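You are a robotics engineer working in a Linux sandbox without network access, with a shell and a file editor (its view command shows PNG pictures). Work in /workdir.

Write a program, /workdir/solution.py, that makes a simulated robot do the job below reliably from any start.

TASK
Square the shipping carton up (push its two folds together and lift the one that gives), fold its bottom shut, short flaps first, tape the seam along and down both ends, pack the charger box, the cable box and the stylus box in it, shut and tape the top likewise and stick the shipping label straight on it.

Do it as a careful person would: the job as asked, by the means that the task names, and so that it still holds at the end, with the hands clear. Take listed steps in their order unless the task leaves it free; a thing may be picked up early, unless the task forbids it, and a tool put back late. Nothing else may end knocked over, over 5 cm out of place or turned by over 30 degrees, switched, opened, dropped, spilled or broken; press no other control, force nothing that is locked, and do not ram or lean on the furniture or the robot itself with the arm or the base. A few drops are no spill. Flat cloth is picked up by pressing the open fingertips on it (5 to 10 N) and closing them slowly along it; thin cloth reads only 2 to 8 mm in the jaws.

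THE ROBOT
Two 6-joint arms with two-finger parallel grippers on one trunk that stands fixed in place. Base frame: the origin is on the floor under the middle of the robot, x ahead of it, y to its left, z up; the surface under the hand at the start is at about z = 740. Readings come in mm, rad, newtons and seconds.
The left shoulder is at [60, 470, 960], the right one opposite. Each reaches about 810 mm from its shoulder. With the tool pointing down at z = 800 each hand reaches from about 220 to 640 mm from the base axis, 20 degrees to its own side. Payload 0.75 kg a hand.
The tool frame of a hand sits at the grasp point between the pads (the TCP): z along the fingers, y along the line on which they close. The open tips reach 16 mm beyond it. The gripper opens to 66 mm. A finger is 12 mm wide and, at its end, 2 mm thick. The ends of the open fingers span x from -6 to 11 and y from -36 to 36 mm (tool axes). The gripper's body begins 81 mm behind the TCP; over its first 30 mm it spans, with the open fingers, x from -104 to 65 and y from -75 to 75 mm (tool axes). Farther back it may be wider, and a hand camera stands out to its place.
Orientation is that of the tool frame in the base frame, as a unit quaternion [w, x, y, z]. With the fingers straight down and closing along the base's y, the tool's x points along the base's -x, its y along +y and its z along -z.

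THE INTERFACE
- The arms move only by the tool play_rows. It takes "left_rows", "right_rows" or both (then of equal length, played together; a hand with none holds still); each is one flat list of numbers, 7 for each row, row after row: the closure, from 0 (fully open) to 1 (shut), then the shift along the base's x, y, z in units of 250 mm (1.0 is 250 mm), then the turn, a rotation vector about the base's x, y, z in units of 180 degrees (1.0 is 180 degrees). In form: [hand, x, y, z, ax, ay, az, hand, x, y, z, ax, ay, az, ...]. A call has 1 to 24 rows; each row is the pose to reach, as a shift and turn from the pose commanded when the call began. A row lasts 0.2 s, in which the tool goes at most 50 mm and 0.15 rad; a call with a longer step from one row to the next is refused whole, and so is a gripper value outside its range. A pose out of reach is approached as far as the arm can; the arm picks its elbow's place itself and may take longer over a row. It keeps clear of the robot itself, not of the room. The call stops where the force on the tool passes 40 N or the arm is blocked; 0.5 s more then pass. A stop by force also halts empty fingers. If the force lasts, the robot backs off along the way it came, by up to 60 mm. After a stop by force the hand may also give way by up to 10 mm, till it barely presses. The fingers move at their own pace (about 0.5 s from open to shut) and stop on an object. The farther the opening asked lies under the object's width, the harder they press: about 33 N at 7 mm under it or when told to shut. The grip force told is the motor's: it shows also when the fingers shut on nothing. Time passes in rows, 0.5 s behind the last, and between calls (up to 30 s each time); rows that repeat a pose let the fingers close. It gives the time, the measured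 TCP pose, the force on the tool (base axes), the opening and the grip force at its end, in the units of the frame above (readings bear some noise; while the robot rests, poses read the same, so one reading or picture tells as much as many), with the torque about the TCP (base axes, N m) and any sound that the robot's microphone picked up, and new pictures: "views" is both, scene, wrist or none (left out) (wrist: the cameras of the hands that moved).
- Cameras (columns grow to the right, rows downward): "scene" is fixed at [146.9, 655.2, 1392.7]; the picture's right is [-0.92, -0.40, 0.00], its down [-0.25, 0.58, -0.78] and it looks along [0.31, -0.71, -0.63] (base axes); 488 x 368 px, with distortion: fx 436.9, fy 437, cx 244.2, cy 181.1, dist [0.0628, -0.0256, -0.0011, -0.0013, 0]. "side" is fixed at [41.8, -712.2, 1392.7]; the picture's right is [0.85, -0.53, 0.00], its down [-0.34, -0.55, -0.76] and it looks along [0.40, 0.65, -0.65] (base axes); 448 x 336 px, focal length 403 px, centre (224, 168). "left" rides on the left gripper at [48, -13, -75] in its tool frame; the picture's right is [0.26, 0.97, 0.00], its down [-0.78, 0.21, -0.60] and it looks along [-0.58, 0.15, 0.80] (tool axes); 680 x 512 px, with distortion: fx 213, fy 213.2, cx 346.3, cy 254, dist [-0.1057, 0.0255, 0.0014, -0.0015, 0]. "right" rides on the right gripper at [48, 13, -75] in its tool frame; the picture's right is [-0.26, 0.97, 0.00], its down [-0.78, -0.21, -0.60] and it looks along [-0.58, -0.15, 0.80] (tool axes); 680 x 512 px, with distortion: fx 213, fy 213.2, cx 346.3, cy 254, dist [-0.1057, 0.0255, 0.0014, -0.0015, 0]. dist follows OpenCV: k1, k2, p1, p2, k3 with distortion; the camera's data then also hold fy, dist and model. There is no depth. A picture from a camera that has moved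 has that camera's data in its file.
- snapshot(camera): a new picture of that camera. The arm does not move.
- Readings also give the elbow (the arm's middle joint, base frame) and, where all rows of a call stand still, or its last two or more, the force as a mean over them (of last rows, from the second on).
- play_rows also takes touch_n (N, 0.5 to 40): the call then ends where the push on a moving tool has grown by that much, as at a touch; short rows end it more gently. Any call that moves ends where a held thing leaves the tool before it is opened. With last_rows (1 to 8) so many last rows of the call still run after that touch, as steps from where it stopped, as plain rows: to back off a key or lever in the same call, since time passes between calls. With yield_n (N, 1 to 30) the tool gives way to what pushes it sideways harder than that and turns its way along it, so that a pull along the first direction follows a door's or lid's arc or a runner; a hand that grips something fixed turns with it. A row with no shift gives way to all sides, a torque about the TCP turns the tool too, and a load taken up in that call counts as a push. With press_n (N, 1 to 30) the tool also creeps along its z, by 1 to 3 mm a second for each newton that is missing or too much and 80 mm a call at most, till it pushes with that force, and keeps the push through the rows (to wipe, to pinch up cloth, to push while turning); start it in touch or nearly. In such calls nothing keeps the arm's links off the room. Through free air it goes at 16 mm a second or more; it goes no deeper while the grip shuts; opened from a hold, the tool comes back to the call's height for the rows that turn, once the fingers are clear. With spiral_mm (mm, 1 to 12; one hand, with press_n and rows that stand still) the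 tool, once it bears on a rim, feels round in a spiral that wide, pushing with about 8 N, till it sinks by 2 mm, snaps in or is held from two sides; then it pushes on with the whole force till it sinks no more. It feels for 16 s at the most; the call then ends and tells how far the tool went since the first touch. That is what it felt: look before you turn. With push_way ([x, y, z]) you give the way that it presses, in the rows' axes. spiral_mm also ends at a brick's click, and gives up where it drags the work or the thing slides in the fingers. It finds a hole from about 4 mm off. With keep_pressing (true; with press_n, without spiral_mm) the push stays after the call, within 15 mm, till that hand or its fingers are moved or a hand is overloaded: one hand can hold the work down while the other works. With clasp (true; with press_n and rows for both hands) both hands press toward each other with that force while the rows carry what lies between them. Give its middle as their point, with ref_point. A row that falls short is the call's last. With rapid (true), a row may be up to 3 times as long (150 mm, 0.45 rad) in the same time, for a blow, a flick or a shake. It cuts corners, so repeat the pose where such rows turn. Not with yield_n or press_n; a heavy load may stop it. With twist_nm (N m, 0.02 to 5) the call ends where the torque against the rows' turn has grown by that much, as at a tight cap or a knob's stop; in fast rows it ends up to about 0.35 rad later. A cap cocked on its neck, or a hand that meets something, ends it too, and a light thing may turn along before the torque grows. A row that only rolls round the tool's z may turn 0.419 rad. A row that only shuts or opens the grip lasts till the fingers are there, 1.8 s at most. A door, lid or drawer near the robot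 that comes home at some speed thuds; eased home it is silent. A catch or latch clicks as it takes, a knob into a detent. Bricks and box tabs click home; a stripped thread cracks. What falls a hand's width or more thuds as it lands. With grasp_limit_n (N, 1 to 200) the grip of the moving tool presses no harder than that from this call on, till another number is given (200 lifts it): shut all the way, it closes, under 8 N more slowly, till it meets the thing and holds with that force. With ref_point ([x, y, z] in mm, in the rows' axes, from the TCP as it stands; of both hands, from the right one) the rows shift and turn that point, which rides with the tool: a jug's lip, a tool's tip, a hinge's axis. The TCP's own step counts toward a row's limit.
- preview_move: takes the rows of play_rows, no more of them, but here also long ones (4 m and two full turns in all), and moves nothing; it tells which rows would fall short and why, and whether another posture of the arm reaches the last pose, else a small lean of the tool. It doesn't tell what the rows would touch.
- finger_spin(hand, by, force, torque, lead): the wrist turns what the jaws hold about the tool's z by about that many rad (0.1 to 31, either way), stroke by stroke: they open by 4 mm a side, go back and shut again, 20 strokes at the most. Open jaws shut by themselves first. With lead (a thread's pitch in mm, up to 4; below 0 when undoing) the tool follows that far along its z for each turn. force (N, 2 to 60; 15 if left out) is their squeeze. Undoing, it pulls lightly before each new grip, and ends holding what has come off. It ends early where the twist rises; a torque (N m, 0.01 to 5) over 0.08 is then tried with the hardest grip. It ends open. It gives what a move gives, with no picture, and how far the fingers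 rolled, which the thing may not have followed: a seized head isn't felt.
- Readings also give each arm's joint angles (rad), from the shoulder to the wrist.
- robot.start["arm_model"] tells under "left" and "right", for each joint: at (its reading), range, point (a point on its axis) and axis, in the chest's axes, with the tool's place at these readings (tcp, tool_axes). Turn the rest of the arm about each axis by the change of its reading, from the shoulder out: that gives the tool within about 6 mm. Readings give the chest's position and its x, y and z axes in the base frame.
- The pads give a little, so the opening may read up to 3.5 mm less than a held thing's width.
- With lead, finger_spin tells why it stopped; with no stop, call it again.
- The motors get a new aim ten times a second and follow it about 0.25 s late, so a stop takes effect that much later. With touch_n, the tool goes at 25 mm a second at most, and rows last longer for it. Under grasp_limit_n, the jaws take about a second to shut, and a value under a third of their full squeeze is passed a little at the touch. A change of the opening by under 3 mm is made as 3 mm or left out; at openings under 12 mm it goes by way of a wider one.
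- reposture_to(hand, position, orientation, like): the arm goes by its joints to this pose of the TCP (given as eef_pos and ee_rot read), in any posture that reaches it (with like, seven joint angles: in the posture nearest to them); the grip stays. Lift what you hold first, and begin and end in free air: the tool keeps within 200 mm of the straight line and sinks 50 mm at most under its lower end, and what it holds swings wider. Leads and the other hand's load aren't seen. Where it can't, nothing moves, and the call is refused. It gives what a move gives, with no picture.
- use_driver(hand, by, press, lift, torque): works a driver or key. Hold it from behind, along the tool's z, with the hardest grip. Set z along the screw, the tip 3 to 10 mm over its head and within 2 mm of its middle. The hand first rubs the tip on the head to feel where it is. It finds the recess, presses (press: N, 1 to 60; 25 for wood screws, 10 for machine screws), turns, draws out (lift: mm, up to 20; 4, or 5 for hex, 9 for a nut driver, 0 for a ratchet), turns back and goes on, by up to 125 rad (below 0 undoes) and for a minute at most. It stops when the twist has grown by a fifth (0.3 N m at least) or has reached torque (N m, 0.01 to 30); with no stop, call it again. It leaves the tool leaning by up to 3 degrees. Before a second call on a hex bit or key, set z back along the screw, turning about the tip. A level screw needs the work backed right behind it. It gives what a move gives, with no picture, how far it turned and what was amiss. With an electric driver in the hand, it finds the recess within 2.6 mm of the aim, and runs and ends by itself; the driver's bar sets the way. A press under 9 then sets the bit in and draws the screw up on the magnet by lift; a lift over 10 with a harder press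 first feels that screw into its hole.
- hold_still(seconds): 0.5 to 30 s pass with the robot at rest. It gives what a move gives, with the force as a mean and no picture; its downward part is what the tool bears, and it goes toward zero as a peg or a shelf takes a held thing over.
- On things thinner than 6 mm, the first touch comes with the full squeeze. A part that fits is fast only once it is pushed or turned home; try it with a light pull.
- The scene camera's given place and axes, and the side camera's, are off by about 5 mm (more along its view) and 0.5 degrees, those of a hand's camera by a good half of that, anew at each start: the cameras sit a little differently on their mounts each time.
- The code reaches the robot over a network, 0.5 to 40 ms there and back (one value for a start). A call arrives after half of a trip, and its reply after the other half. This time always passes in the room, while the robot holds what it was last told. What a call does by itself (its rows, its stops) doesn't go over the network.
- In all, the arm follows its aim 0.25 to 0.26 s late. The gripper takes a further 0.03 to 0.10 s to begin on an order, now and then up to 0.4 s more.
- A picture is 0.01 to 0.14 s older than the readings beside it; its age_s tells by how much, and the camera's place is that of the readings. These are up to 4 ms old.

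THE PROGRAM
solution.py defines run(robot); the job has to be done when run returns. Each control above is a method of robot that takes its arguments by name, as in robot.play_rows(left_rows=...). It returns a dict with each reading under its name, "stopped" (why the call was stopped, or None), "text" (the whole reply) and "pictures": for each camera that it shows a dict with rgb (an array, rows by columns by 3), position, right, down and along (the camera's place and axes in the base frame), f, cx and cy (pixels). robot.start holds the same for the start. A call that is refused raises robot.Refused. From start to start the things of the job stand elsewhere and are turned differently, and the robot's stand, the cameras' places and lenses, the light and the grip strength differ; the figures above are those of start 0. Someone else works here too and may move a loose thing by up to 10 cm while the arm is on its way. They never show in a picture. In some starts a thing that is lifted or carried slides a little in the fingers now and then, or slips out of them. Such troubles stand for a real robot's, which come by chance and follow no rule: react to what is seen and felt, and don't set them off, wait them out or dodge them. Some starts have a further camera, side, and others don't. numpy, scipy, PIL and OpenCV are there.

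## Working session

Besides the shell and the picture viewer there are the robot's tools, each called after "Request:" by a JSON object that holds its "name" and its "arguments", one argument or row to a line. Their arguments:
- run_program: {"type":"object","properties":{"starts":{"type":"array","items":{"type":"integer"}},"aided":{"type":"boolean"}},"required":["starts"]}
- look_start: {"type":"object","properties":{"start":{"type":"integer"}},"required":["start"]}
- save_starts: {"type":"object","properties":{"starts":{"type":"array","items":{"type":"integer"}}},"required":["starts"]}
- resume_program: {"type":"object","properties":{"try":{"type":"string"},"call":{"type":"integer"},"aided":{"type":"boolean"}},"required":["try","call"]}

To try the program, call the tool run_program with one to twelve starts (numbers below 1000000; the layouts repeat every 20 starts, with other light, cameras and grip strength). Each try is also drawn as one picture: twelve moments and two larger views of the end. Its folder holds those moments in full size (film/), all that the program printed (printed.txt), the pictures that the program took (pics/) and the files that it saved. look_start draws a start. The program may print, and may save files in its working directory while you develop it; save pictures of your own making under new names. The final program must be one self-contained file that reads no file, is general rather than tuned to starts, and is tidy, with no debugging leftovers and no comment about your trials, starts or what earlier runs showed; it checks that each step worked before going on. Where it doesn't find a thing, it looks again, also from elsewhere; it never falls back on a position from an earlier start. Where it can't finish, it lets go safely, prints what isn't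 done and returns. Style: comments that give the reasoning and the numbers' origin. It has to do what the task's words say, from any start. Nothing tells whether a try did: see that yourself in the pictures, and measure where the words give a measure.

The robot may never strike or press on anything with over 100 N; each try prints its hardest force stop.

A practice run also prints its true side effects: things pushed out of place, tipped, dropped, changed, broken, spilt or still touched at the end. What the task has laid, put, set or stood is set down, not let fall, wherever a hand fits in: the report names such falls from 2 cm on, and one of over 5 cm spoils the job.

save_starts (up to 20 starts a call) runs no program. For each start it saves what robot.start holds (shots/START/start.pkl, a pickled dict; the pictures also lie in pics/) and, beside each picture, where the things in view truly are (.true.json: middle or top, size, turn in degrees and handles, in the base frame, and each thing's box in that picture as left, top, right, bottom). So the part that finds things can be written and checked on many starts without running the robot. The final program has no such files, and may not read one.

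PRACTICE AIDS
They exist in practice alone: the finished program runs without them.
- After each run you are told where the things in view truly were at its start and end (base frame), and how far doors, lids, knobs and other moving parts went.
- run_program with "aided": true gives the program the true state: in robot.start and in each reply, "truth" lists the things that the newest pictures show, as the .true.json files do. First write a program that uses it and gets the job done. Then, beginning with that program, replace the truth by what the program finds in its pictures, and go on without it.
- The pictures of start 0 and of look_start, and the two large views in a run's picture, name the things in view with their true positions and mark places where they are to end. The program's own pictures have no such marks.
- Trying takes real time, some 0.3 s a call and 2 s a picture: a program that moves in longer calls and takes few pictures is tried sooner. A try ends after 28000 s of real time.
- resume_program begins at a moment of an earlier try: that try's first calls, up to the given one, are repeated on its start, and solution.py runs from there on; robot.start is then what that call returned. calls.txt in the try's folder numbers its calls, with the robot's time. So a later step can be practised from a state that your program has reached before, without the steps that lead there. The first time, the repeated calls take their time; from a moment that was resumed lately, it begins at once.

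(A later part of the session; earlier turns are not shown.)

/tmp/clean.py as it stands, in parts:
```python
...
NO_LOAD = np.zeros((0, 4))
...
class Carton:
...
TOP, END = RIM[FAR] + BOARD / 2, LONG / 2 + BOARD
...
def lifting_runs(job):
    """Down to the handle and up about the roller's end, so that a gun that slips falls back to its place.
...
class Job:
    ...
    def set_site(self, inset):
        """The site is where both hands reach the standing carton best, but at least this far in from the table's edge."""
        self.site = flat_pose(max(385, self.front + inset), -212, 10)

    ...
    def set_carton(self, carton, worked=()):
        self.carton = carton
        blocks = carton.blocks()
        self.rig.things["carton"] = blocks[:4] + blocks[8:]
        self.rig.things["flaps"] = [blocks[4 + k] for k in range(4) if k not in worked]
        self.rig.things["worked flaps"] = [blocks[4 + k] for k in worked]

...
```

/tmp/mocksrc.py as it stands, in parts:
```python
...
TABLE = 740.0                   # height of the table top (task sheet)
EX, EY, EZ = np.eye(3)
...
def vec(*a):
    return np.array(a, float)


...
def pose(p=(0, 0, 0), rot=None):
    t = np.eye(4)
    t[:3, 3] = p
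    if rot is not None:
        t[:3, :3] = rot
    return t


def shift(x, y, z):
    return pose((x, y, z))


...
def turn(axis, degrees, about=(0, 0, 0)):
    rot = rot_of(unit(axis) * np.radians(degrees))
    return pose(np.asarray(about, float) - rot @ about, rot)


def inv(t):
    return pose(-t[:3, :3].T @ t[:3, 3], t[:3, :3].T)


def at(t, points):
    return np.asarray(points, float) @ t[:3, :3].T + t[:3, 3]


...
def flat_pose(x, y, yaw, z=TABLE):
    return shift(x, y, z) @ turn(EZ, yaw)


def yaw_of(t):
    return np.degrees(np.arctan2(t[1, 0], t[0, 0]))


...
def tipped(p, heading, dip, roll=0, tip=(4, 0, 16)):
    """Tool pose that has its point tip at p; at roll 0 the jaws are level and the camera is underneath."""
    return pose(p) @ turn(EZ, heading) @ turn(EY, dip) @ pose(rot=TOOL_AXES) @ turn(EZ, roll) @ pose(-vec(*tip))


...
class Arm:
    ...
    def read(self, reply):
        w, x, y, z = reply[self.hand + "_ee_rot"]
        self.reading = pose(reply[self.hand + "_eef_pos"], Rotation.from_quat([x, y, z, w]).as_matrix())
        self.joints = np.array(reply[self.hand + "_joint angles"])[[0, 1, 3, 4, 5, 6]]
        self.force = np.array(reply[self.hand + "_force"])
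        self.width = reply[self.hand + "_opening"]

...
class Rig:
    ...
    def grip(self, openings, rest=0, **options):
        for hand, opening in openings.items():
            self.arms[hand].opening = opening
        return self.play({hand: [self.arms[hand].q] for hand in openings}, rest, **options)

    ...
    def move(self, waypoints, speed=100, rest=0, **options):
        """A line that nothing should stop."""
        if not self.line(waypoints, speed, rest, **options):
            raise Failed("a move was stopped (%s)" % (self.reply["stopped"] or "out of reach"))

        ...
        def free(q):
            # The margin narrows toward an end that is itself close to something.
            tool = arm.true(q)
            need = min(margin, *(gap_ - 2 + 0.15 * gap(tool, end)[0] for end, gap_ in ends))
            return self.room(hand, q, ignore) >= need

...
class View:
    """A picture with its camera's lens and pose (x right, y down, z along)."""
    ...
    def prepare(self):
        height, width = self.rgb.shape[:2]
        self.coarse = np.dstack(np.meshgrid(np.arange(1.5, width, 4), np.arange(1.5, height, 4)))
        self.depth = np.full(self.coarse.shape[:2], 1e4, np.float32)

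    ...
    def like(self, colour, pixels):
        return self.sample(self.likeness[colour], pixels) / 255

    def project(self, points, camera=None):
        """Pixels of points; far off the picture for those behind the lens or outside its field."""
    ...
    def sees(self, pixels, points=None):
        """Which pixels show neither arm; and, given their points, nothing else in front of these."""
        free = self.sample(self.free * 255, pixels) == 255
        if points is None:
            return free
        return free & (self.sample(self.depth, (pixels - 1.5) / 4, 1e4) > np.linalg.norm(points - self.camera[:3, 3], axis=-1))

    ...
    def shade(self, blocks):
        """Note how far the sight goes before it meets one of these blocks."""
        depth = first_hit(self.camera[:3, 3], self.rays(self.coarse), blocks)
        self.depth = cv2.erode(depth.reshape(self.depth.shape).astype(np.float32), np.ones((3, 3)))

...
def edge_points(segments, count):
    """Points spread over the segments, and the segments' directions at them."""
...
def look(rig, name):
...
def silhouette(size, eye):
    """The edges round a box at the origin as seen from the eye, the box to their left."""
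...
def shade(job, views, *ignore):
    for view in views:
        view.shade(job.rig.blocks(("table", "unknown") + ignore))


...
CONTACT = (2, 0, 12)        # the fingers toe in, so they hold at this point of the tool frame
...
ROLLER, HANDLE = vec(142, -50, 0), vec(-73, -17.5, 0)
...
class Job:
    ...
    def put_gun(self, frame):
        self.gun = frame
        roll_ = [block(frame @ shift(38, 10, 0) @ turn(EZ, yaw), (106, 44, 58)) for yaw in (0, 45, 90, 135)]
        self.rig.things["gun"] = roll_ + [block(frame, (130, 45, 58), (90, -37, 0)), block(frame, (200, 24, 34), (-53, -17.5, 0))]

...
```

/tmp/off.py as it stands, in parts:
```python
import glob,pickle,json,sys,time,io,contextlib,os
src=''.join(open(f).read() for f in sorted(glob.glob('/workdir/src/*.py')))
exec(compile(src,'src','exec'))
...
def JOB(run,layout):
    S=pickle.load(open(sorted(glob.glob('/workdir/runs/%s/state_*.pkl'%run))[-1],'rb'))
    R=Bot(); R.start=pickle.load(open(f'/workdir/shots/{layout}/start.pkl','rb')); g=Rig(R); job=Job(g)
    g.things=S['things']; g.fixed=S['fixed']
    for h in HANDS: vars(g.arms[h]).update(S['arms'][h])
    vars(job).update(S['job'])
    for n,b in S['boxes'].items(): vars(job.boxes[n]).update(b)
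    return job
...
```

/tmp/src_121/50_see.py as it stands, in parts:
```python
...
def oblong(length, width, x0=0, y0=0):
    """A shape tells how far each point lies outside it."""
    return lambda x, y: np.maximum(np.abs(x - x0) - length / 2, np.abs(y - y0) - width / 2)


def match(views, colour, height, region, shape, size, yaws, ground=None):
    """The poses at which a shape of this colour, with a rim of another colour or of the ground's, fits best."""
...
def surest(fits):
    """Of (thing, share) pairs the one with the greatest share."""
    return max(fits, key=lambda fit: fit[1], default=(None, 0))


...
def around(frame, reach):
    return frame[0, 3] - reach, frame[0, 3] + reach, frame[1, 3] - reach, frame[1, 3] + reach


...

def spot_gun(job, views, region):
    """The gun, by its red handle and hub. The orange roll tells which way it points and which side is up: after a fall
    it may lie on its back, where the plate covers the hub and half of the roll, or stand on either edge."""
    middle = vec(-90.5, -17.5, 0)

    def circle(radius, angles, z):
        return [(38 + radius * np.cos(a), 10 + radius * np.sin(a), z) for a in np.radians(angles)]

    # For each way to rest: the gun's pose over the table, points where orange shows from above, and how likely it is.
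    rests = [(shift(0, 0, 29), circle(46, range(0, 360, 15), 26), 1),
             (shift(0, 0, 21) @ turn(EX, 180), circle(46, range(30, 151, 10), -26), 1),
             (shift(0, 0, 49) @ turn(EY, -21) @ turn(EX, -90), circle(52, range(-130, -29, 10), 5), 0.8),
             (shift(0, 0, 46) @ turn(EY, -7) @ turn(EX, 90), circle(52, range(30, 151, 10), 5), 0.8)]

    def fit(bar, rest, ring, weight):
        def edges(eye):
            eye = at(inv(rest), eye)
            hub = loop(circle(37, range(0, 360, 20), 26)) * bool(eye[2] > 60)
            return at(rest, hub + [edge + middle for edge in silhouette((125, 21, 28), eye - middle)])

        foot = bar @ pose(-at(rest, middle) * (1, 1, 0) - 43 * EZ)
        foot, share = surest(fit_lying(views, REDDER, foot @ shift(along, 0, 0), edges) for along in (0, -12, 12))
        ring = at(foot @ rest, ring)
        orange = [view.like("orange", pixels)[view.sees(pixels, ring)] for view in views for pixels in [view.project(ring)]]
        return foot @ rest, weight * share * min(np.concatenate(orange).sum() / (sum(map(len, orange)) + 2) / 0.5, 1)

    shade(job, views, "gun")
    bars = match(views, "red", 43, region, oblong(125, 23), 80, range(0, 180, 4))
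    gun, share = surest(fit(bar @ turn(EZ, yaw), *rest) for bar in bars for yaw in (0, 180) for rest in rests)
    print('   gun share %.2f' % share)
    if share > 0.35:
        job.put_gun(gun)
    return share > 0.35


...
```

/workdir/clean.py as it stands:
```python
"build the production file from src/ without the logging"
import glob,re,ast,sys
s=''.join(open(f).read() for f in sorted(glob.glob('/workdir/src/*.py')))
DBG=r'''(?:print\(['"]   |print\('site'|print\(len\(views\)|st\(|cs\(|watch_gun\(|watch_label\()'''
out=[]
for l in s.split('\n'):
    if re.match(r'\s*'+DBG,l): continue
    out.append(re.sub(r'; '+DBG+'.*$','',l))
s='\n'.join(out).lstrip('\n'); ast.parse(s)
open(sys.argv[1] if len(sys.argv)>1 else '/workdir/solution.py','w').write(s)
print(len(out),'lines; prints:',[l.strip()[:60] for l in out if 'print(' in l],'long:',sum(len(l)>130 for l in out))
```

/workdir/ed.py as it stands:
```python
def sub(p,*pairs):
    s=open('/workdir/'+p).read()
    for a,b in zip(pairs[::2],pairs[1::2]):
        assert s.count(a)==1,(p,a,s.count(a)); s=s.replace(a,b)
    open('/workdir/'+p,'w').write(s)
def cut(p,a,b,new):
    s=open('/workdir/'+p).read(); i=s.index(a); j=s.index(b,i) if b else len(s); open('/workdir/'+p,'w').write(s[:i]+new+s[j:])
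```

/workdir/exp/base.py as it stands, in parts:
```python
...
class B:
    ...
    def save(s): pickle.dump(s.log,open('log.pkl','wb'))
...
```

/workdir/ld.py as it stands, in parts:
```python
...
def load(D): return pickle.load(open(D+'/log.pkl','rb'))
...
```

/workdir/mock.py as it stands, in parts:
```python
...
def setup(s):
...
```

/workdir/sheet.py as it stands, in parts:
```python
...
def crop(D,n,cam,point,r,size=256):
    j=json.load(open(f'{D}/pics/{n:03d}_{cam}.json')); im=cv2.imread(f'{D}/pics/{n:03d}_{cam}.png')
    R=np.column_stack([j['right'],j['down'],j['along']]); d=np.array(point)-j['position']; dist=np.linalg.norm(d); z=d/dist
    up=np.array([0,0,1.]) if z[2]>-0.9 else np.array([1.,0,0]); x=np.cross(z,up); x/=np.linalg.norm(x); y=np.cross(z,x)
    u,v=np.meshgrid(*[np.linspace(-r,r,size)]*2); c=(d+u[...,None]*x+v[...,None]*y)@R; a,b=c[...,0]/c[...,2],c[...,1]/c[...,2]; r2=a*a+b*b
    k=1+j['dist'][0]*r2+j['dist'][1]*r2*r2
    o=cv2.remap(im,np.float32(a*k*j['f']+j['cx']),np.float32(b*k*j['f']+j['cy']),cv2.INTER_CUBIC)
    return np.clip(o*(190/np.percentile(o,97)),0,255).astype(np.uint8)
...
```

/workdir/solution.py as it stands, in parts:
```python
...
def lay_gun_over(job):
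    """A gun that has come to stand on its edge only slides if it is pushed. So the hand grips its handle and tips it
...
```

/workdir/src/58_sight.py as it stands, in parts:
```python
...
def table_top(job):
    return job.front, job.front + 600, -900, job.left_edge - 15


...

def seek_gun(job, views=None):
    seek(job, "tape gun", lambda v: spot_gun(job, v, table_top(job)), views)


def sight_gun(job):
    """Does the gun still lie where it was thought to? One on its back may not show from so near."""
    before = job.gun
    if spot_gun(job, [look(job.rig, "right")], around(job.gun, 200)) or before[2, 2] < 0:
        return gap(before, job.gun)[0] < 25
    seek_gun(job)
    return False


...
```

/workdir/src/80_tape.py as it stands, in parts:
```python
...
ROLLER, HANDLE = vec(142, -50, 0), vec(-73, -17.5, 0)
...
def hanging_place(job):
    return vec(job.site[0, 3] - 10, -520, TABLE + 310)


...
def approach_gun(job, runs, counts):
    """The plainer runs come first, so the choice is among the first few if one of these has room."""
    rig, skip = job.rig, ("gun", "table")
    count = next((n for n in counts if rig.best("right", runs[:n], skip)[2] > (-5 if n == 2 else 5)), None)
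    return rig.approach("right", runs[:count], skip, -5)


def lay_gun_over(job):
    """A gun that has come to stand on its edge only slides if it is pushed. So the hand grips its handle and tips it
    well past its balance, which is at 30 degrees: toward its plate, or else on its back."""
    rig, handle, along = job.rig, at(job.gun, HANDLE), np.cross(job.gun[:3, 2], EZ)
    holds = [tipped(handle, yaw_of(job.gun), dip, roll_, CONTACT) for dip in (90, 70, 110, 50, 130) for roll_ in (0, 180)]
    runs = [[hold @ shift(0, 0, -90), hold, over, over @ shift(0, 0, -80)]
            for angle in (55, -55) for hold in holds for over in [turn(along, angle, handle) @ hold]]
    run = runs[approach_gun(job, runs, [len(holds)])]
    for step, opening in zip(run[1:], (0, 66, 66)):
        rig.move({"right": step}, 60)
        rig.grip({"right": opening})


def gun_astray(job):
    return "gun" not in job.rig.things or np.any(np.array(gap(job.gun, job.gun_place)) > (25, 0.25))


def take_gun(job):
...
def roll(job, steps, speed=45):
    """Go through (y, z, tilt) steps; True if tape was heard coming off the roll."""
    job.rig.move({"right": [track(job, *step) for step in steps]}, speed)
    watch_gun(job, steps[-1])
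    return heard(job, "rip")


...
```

```bash
cd /workdir; cat > /tmp/e4.py <<'E'
import sys; sys.path.insert(0,'/workdir')
from ed import sub
sub('src/50_see.py','''def spot_gun(job, views, region):''','''def spot_gun(job, views, region, least=0.35):''')
sub('src/50_see.py','''or stand on either edge."""''','''or stand on its edge in three ways."""''')
sub('src/50_see.py','''             (shift(0, 0, 46) @ turn(EY, -7) @ turn(EX, 90), circle(52, range(30, 151, 10), 5), 0.8)]
''','''             (shift(0, 0, 46) @ turn(EY, -7) @ turn(EX, 90), circle(52, range(30, 151, 10), 5), 0.8),
             (shift(0, 0, 87) @ turn(EY, 48) @ turn(EX, -90), circle(52, range(-130, -69, 10), 5), 0.9)]
''')
sub('src/50_see.py','''        foot = bar @ pose(-at(rest, middle) * (1, 1, 0) - 43 * EZ)
''','''        foot = flat_pose(*at(bar, -at(rest, middle))[:2], yaw_of(bar))
''')
sub('src/50_see.py','''    bars = match(views, "red", 43, region, oblong(125, 23), 80, range(0, 180, 4))
    gun, share = surest(fit(bar @ turn(EZ, yaw), *rest) for bar in bars for yaw in (0, 180) for rest in rests)
    print('   gun share %.2f' % share)
    if share > 0.35:
        job.put_gun(gun)
    return share > 0.35
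''','''    # On roll and roller it has its handle high up, and from above that looks shorter.
    gun, share = surest(fit(bar @ turn(EZ, yaw), *rest)
                        for height, length, some in ((43, 125, rests[:4]), (170, 95, rests[4:]))
                        for bar in match(views, "red", height, region, oblong(length, 23), 80, range(0, 180, 4))
                        for yaw in (0, 180) for rest in some)
    print('   gun share %.2f' % share)
    if share > least:
        job.put_gun(gun)
    return share > least
''')
sub('src/58_sight.py','''def seek_gun(job, views=None):
''','''def seek_gun(job, views=None):
    """Shut fingers would hide the middle of the picture."""
    job.rig.grip({"right": 66})
''')
sub('src/58_sight.py','''One on its back may not show from so near."""
    before = job.gun
    if spot_gun(job, [look(job.rig, "right")], around(job.gun, 200)) or before[2, 2] < 0:
''','''One on its back may not show well from so near."""
    before, on_its_back = job.gun, job.gun[2, 2] < 0
    if spot_gun(job, [look(job.rig, "right")], around(job.gun, 200), 0.55 if on_its_back else 0.35) or on_its_back:
''')
sub('src/80_tape.py','''    rig, handle, along = job.rig, at(job.gun, HANDLE), np.cross(job.gun[:3, 2], EZ)
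    holds = [tipped(handle, yaw_of(job.gun), dip, roll_, CONTACT) for dip in (90, 70, 110, 50, 130) for roll_ in (0, 180)]
    runs = [[hold @ shift(0, 0, -90), hold, over, over @ shift(0, 0, -80)]
            for angle in (55, -55) for hold in holds for over in [turn(along, angle, handle) @ hold]]
    run = runs[approach_gun(job, runs, [len(holds)])]
    for step, opening in zip(run[1:], (0, 66, 66)):
        rig.move({"right": step}, 60)
        rig.grip({"right": opening})
''','''    rig, handle, along = job.rig, at(job.gun, HANDLE), np.cross(job.gun[:3, 2], EZ)
    # A handle that stands up is first brought down, 69 degrees round the roll.
    low = at(job.gun @ turn(EZ, -69 * (handle[2] > TABLE + 100), (38, 10, 0)), HANDLE)
    runs = []
    for angle, dip, roll_ in itertools.product((55, -55), (90, 70, 110, 50, 130), (0, 180)):
        hold, down = (tipped(p, yaw_of(job.gun), dip, roll_, CONTACT) for p in (handle, low))
        over = turn(along, angle, low) @ down
        runs.append([hold @ shift(0, 0, -90), hold, down, over, over @ shift(0, 0, -80)])
    run = runs[approach_gun(job, runs, [len(runs) // 2])]
    for steps, opening in ((run[1], 0), (run[2:4], 66)):
        rig.move({"right": steps}, 60)
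        rig.grip({"right": opening})
    rig.move({"right": run[4]}, 60)
''')
E
python3 /tmp/e4.py; cat > /tmp/t6.py <<'E'
exec(open('/tmp/off.py').read())
def recs(run):
    f=open('runs/%s/data.pkl'%run,'rb')
    while True:
        try: yield pickle.load(f)
        except EOFError: return
def views(r):
    out=[]
    for d in r['views']:
        v=View.__new__(View); vars(v).update(d); v.rgb=cv2.imdecode(d['png'],1); v.free=cv2.imdecode(d['fpng'],0); v.prepare(); out.append(v)
    return out
if __name__=='__main__':
  for run,st_,lay in (('126_start500','124_start500',0),('125_start519','124_start519',19)):
    job=JOB(st_,lay)
    for r in recs(run):
        if r['kind'] not in('seek_gun','sight_gun') or r['n']>190: continue
        job.rig.things=r['things']; vs=views(r); t=r['truth']['red tape gun']
        for k in range(0,len(vs),8):
            t0=time.time(); ok=spot_gun(job,vs[k:k+8],table_top(job) if len(vs)>1 else around(r['job']['gun'],200)); print(r['n'],ok,job.gun[:3,3],round(yaw_of(job.gun)),job.gun[2,:3],t['centre'],t['yaw'],'%.1fs'%(time.time()-t0))
E
python3 /tmp/t6.py | paste - -
```

```text
   gun share 0.56	25 True [ 632.5 -406.4  761. ] -98 [ 0.  0. -1.] [622.0, -397.0, 768.0] -100.0 3.9s
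   gun share 0.51	43 True [ 636.5 -402.7  761. ] -96 [ 0.  0. -1.] [629.0, -395.0, 767.0] -97.0 3.9s
   gun share 0.36	48 True [ 631.1 -399.7  761. ] -98 [ 0.  0. -1.] [639.0, -392.0, 767.0] -93.0 0.4s
   gun share 0.01	53 False [ 631.1 -399.7  761. ] -98 [ 0.  0. -1.] [639.0, -392.0, 767.0] -93.0 0.4s
   gun share 0.16	126 False [ 631.1 -399.7  761. ] -98 [ 0.  0. -1.] [669.0, -577.0, 827.0] -6.0 3.7s
   gun share 0.19	126 False [ 631.1 -399.7  761. ] -98 [ 0.  0. -1.] [669.0, -577.0, 827.0] -6.0 3.8s
   gun share 0.05	126 False [ 631.1 -399.7  761. ] -98 [ 0.  0. -1.] [669.0, -577.0, 827.0] -6.0 3.5s
   gun share 0.15	184 False [ 631.1 -399.7  761. ] -98 [ 0.  0. -1.] [669.0, -577.0, 827.0] -6.0 3.6s
   gun share 0.18	184 False [ 631.1 -399.7  761. ] -98 [ 0.  0. -1.] [669.0, -577.0, 827.0] -6.0 3.8s
   gun share 0.04	184 False [ 631.1 -399.7  761. ] -98 [ 0.  0. -1.] [669.0, -577.0, 827.0] -6.0 3.4s
   gun share 0.51	25 True [ 435.2 -664.2  789. ] 16 [ 0.4 -0.9  0. ] [446.0, -661.0, 789.0] 17.0 3.5s
   gun share 0.48	43 True [ 434.7 -664.2  789. ] 15 [ 0.4 -0.9  0. ] [446.0, -661.0, 789.0] 17.0 3.4s
   gun share 0.61	72 True [ 434.4 -696.1  769. ] -2 [0. 0. 1.] [445.0, -695.0, 769.0] -2.0 2.6s
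   gun share 0.81	78 True [ 431.4 -697.1  769. ] -2 [0. 0. 1.] [445.0, -695.0, 769.0] -2.0 0.5s
   gun share 0.86	82 True [ 431.1 -697.4  769. ] -2 [0. 0. 1.] [445.0, -695.0, 769.0] -2.0 0.4s
   gun share 0.77	101 True [ 474.3 -621.9  769. ] -12 [0. 0. 1.] [487.0, -620.0, 769.0] -12.0 0.5s
```

```bash
cd /workdir; cat > /tmp/t7.py <<'E'
__name__='x'; exec(open('/tmp/t6.py').read())
job=JOB('124_start500',0)
r=[r for r in recs('126_start500') if r['n']==126][0]; job.rig.things=r['things']; VS=views(r)
g=flat_pose(669+5,-577-3,-6)@shift(0,0,87)@turn(EY,48)@turn(EX,-90); m=vec(-90.5,-17.5,0); print(at(g,m))
ims=[]
for k in (0,8,16):
    vs=VS[k:k+8]; shade(job,vs,'gun')
    print([(b[:3,3].round(),round(yaw_of(b))) for b in match(vs,"red",170,table_top(job),oblong(95,23),80,range(0,180,4))])
    for v in vs:
        c=v.project(g[None,:3,3])[0].astype(int)
        im=np.array(Image.fromarray(np.uint8(v.rgb*(0.6+0.4*v.free[...,None]))).crop((c[0]-90,c[1]-90,c[0]+90,c[1]+90)).resize((360,360),Image.BICUBIC)); e=at(inv(g),v.camera[:3,3])
        P=np.vstack([edge_points([x+m for x in silhouette((125,21,28),e-m)],6)[0]]+[[(38+r*np.cos(a),10+r*np.sin(a),z) for a in np.radians(range(0,360,20))] for r,z in((37,26),)]+[ROLLER[None]+(0,0,26)])
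        for p in v.project(at(g,P)): cv2.circle(im,tuple(((p+.5-c+90)*2).astype(int).tolist()),2,(0,255,0),-1)
        if v.name in('right','side'): ims.append(im)
Image.fromarray(np.vstack([np.hstack(ims[i:i+4]) for i in (0,4,8)])).save('v/a.png')
E
python3 /tmp/t7.py
```

```text
[ 626.7 -575.   906. ]
[(array([ 621., -573.,  910.]), 108), (array([ 750., -372.,  910.]), 88)]
[(array([ 630., -600.,  910.]), 108), (array([ 579., -450.,  910.]), 148), (array([ 750., -372.,  910.]), 92)]
[(array([ 621., -582.,  910.]), 120)]
```

View /workdir/v/a.png

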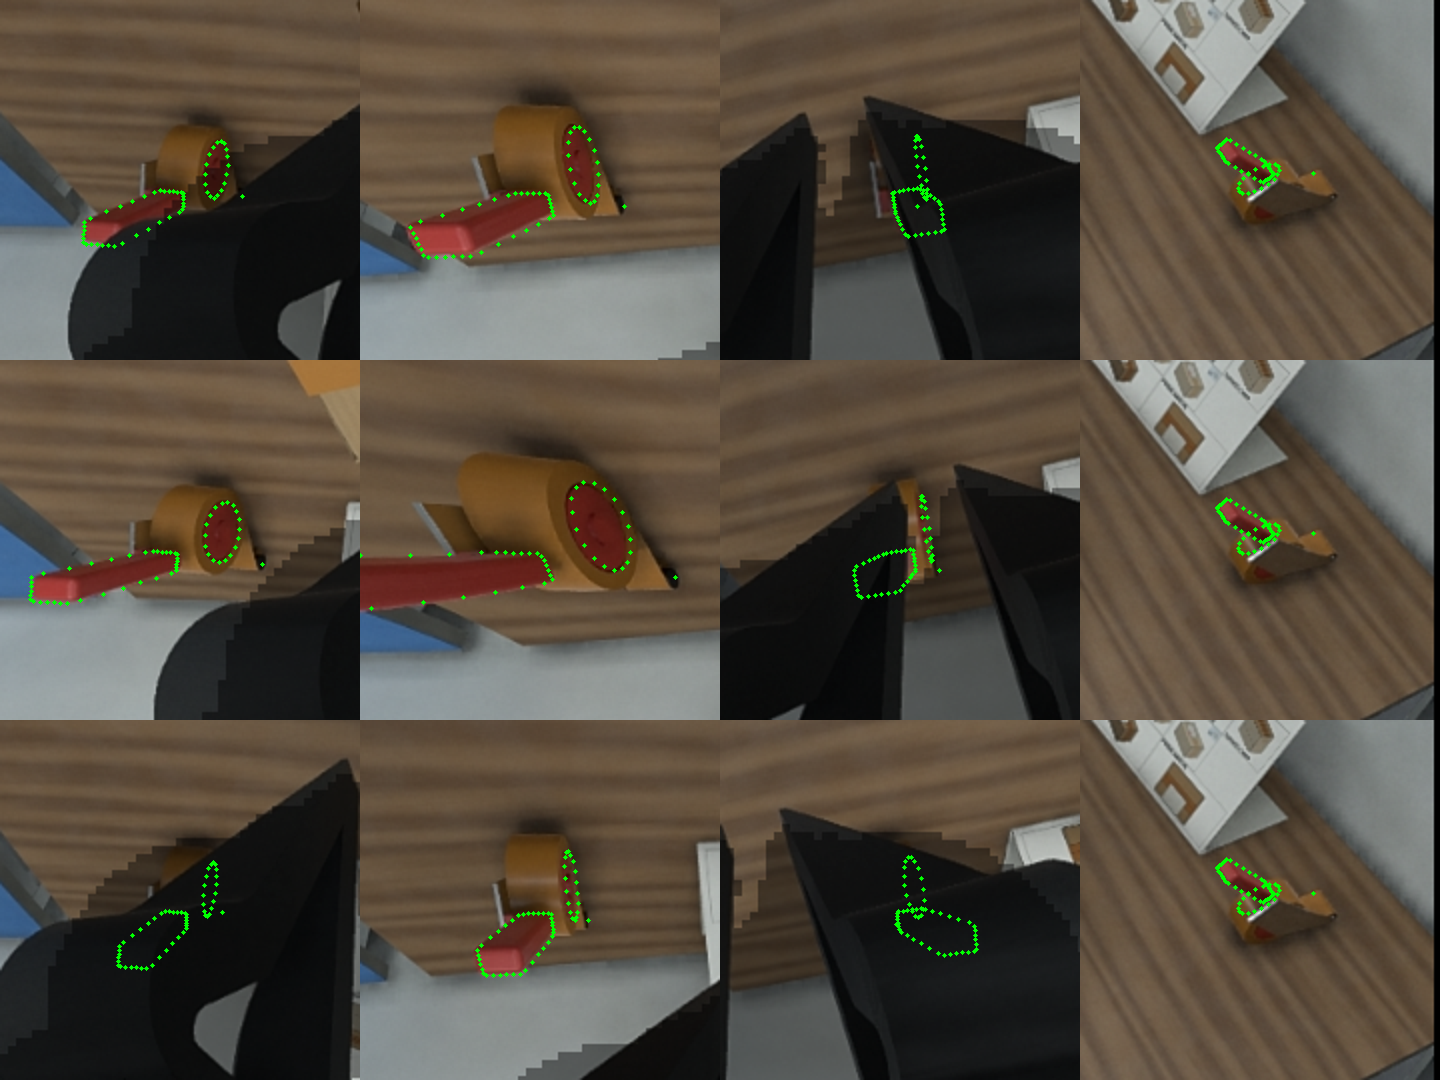

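```bash
cd /workdir; cat > /tmp/e5.py <<'E'
import sys; sys.path.insert(0,'/workdir')
from ed import sub
sub('src/50_see.py','''def spot_gun(job, views, region, least=0.35):''','''def coloured(views, colour, points):
    """The share of these points that has the colour, as far as they are seen; also for many sets of points."""
    looks = [(view.like(colour, pixels), view.sees(pixels, points)) for view in views for pixels in [view.project(points)]]
    return sum((like * seen).sum(-1) for like, seen in looks) / (sum(seen.sum(-1) for _, seen in looks) + 2)


def spot_gun(job, views, region, least=0.35):''')
sub('src/50_see.py','''        ring = at(foot @ rest, ring)
        orange = [view.like("orange", pixels)[view.sees(pixels, ring)] for view in views for pixels in [view.project(ring)]]
        return foot @ rest, weight * share * min(np.concatenate(orange).sum() / (sum(map(len, orange)) + 2) / 0.5, 1)
''','''        return foot @ rest, weight * share * min(coloured(views, "orange", at(foot @ rest, ring)) / 0.5, 1)

    def fit_upright(spot, rest, ring, weight):
        """A handle that stands up shows as a mere spot at one height, so all directions are tried."""
        bars = [spot @ flat_pose(*d, 0) for d in itertools.product(*[range(-20, 21, 10)] * 2, range(0, 360, 6))]
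        parts = {"red": middle + np.outer(np.linspace(-60, 60, 9), EX), "orange": ring}
        scores = sum(coloured(views, colour, np.array([at(bar, at(rest, points) - at(rest, middle)) for bar in bars]))
                     for colour, points in parts.items())
        return fit(bars[np.argmax(scores)], rest, ring, weight)
''')
sub('src/50_see.py','''    # On roll and roller it has its handle high up, and from above that looks shorter.
    gun, share = surest(fit(bar @ turn(EZ, yaw), *rest)
                        for height, length, some in ((43, 125, rests[:4]), (170, 95, rests[4:]))
                        for bar in match(views, "red", height, region, oblong(length, 23), 80, range(0, 180, 4))
                        for yaw in (0, 180) for rest in some)
''','''    bars = match(views, "red", 43, region, oblong(125, 23), 80, range(0, 180, 4))
    gun, share = surest(fit(bar @ turn(EZ, yaw), *rest) for bar in bars for yaw in (0, 180) for rest in rests[:4])
    if share <= least and len(views) > 1:
        gun, share = surest(fit_upright(spot, *rests[4]) for spot in match(views, "red", 166, region, oblong(36, 36), 45, [0]))
''')
E
python3 /tmp/e5.py; python3 /tmp/t6.py | paste - - | head -10
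```

```text
   gun share 0.56	25 True [ 632.5 -406.4  761. ] -98 [ 0.  0. -1.] [622.0, -397.0, 768.0] -100.0 3.0s
   gun share 0.51	43 True [ 636.5 -402.7  761. ] -96 [ 0.  0. -1.] [629.0, -395.0, 767.0] -97.0 2.8s
   gun share 0.36	48 True [ 631.1 -399.7  761. ] -98 [ 0.  0. -1.] [639.0, -392.0, 767.0] -93.0 0.4s
   gun share 0.01	53 False [ 631.1 -399.7  761. ] -98 [ 0.  0. -1.] [639.0, -392.0, 767.0] -93.0 0.3s
   gun share 0.72	126 True [ 672.5 -583.8  827. ] -9 [-0.7 -0.7  0. ] [669.0, -577.0, 827.0] -6.0 3.3s
   gun share 0.76	126 True [ 673.6 -583.8  827. ] -8 [-0.7 -0.7  0. ] [669.0, -577.0, 827.0] -6.0 3.3s
   gun share 0.74	126 True [ 672.8 -583.6  827. ] -8 [-0.7 -0.7  0. ] [669.0, -577.0, 827.0] -6.0 3.4s
   gun share 0.75	184 True [ 673.6 -584.4  827. ] -8 [-0.7 -0.7  0. ] [669.0, -577.0, 827.0] -6.0 3.1s
   gun share 0.75	184 True [ 673.1 -583.2  827. ] -8 [-0.7 -0.7  0. ] [669.0, -577.0, 827.0] -6.0 3.0s
   gun share 0.77	184 True [ 674.5 -583.4  827. ] -8 [-0.7 -0.7  0. ] [669.0, -577.0, 827.0] -6.0 3.2s
```

```bash
cd /workdir; cat > /tmp/t8.py <<'E'
import sys; sys.argv=sys.argv[:1]
s=open('/workdir/mock.py').read().replace("__name__=='__main__'","False"); exec(s)
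with contextlib.redirect_stdout(io.StringIO()): job=setup(0)
job.set_site(110); g=job.rig
c=Carton(flat_pose(385,-212,10,TABLE+TOP+75),0); c.flaps[0]=90; job.set_carton(c)
rests=[shift(0,0,29),shift(0,0,21)@turn(EX,180),shift(0,0,49)@turn(EY,-21)@turn(EX,-90),shift(0,0,46)@turn(EY,-7)@turn(EX,90),shift(0,0,87)@turn(EY,48)@turn(EX,-90)]
rnd=np.random.default_rng(0); q0=g.arms['right'].q
cases=[(4,673,-583,-8)]+[(k,rnd.uniform(380,700),rnd.uniform(-700,-500),rnd.uniform(-180,180)) for k in range(5) for _ in range(10)]
for k,x,y,yaw in cases:
    a=g.arms['right']; a.q=a.joints=q0; a.load=NO_LOAD; a.opening=66; job.put_gun(flat_pose(x,y,yaw)@rests[k]); o=io.StringIO()
    try:
        with contextlib.redirect_stdout(o):
            if k>1: lay_gun_over(job)
            else:
                r=lifting_runs(job); g.move({'right':r[approach_gun(job,r,(2,7,17))][1:]})
        m='ok'
    except Failed as e: m=str(e)
    print(k,round(x),round(y),round(yaw),at(job.gun,HANDLE)[:2].round(),m,o.getvalue()[18:36].strip())
E
python3 /tmp/t8.py | paste - - ; python3 clean.py; python3 lint.py solution.py
```

```text
4 673 -583 -8 [ 638. -578.] ok 2 of 10 gap 145 [-	0 584 -646 -165 [ 650. -611.] ok 5 of 7 gap 95 [-0.
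0 385 -537 149 [ 457. -560.] ok 1 of 2 gap 119 [-0	0 574 -554 16 [ 509. -591.] ok 0 of 2 gap 154 [-0
0 679 -537 -179 [ 752. -518.] ok 5 of 7 gap 42 [-0.	0 654 -693 83 [ 662. -768.] ok 18 of 27 gap 140 [
0 436 -527 15 [ 370. -563.] ok 0 of 2 gap 120 [-0	0 476 -615 -170 [ 545. -585.] ok 1 of 2 gap 173 [-0
0 420 -566 53 [ 390. -635.] ok 0 of 2 gap 137 [-0	0 577 -623 179 [ 650. -607.] ok 5 of 7 gap 92 [-0.
0 694 -563 54 [ 665. -632.] ok 9 of 17 gap 162 [-	1 600 -622 -131 [ 662. -579.] ok 6 of 7 gap 151 [-0
1 611 -595 -68 [ 600. -521.] ok 5 of 7 gap 26 [ 0.	1 535 -522 156 [ 595. -568.] ok 1 of 2 gap 118 [-0
1 494 -586 -64 [ 478. -512.] ok 0 of 2 gap 91 [-0.	1 570 -632 -39 [ 524. -573.] ok 0 of 2 gap 169 [-0
1 665 -655 44 [ 600. -693.] ok 3 of 7 gap 162 [-0	1 407 -533 103 [ 407. -609.] ok 0 of 2 gap 141 [-0
1 457 -525 -159 [ 531. -515.] ok 0 of 2 gap 105 [-0	1 488 -670 -18 [ 423. -631.] ok 13 of 17 gap 106 [
1 635 -654 -161 [ 710. -647.] ok 6 of 7 gap 134 [-0	2 509 -660 -147 [ 572. -620.] ok 1 of 10 gap 65 [-0
2 566 -640 62 [ 531. -706.] ok 18 of 20 gap 97 [-	2 444 -512 -49 [ 395. -456.] ok 4 of 10 gap 90 [-0
2 414 -574 154 [ 481. -607.] ok 1 of 10 gap 85 [-0	2 521 -509 0 [ 446. -509.] ok 0 of 10 gap 110 [-
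2 516 -576 178 [ 590. -578.] ok 1 of 10 gap 18 [-0	2 684 -608 93 [ 687. -682.] the right hand has no room 0 of 20 gap -inf N
2 539 -594 103 [ 556. -667.] ok 11 of 20 gap 120 [	2 513 -553 76 [ 495. -625.] ok 17 of 20 gap 118 [
2 678 -677 82 [ 668. -751.] the right hand has no room 0 of 20 gap -inf N	3 677 -506 -175 [ 747. -500.] the right hand has no room 19 of 20 gap -28 [
3 656 -504 165 [ 724. -522.] ok 9 of 10 gap 30 [-0	3 428 -505 140 [ 482. -550.] ok 1 of 10 gap 122 [-
3 643 -604 -96 [ 651. -534.] the right hand has no room 0 of 20 gap -inf N	3 637 -515 -84 [ 629. -445.] ok 14 of 20 gap 33 [-
3 552 -611 155 [ 616. -641.] ok 5 of 10 gap 144 [-	3 393 -554 41 [ 340. -600.] ok 4 of 10 gap 25 [-0
3 389 -556 -174 [ 459. -549.] ok 1 of 10 gap 146 [-	3 623 -597 154 [ 686. -628.] ok 5 of 10 gap 136 [-
3 401 -532 -156 [ 465. -503.] ok 5 of 10 gap 115 [-	4 490 -614 168 [ 525. -622.] ok 5 of 10 gap 63 [-0
4 560 -648 -93 [ 562. -612.] ok 3 of 10 gap 54 [-0	4 664 -655 -135 [ 690. -630.] the right hand has no room 0 of 20 gap -inf N
4 472 -583 19 [ 438. -595.] ok 0 of 10 gap 134 [-	4 639 -588 -76 [ 631. -553.] the right hand has no room 7 of 20 gap -11 [
4 512 -536 46 [ 487. -562.] ok 7 of 10 gap 123 [-	4 687 -626 19 [ 653. -638.] ok 12 of 20 gap 116 [
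4 570 -530 -128 [ 592. -502.] ok 9 of 10 gap 59 [-0	4 510 -518 -164 [ 545. -508.] ok 19 of 20 gap 98 [-
4 643 -617 119 [ 660. -648.] the right hand has no room 0 of 20 gap -inf N	
2797 lines; prints: ['print("Trouble with %s: %s." % (name, trouble))', 'print("Not done: " + ", ".join(name for name, _ in STEPS[k:-', 'print("The carton is packed, taped and labelled.")'] long: 0
unused in densify {'rows'}
undefined set()
```

```bash
cd /workdir; cat > /tmp/e6.py <<'E'
import sys; sys.path.insert(0,'/workdir')
from ed import sub
sub('src/80_tape.py','''    # A handle that stands up is first brought down, 69 degrees round the roll.
    low = at(job.gun @ turn(EZ, -69 * (handle[2] > TABLE + 100), (38, 10, 0)), HANDLE)
    runs = []
    for angle, dip, roll_ in itertools.product((55, -55), (90, 70, 110, 50, 130), (0, 180)):
        hold, down = (tipped(p, yaw_of(job.gun), dip, roll_, CONTACT) for p in (handle, low))
        over = turn(along, angle, low) @ down
        runs.append([hold @ shift(0, 0, -90), hold, down, over, over @ shift(0, 0, -80)])
    run = runs[approach_gun(job, runs, [len(runs) // 2])]
''','''    # A handle that stands up is first brought down, 69 degrees round the roll, and a far one is drawn nearer.
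    low = at(job.gun @ turn(EZ, -69 * (handle[2] > TABLE + 100), (38, 10, 0)), HANDLE)
    nearer, runs = low + (hanging_place(job) - low) * (0.4, 0.4, 0), []
    for angle, place, dip, roll_ in itertools.product((55, -55), (low, nearer), (90, 70, 110, 50, 130), (0, 180)):
        hold, down = (tipped(p, yaw_of(job.gun), dip, roll_, CONTACT) for p in (handle, place))
        over = turn(along, angle, place) @ down
        runs.append([hold @ shift(0, 0, -90), hold, down, over, over @ shift(0, 0, -80)])
    run = runs[approach_gun(job, runs, (10, 20))]
''')
E
python3 /tmp/e6.py; python3 /tmp/t8.py | grep -v " ok "; python3 clean.py; python3 lint.py solution.py; cp solution.py exp/solution_127.py; rm -rf /tmp/src_127; cp -r src /tmp/src_127; python3 mock.py 1 10 | cut -c1-80
```

```text
2 684 -608 93 [ 687. -682.] the right hand has no room 0 of 40 gap -inf N
2 678 -677 82 [ 668. -751.] the right hand has no room 0 of 40 gap -inf N
3 643 -604 -96 [ 651. -534.] the right hand has no room 0 of 40 gap -inf N
4 664 -655 -135 [ 690. -630.] the right hand has no room 0 of 40 gap -inf N
2797 lines; prints: ['print("Trouble with %s: %s." % (name, trouble))', 'print("Not done: " + ", ".join(name for name, _ in STEPS[k:-', 'print("The carton is packed, taped and labelled.")'] long: 0
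unused in densify {'rows'}
undefined set()
1 11s ok ["squaring the carton 6 left ['clear_away:1684', 'put_aside:1673', 'car
10 22s ok []
```

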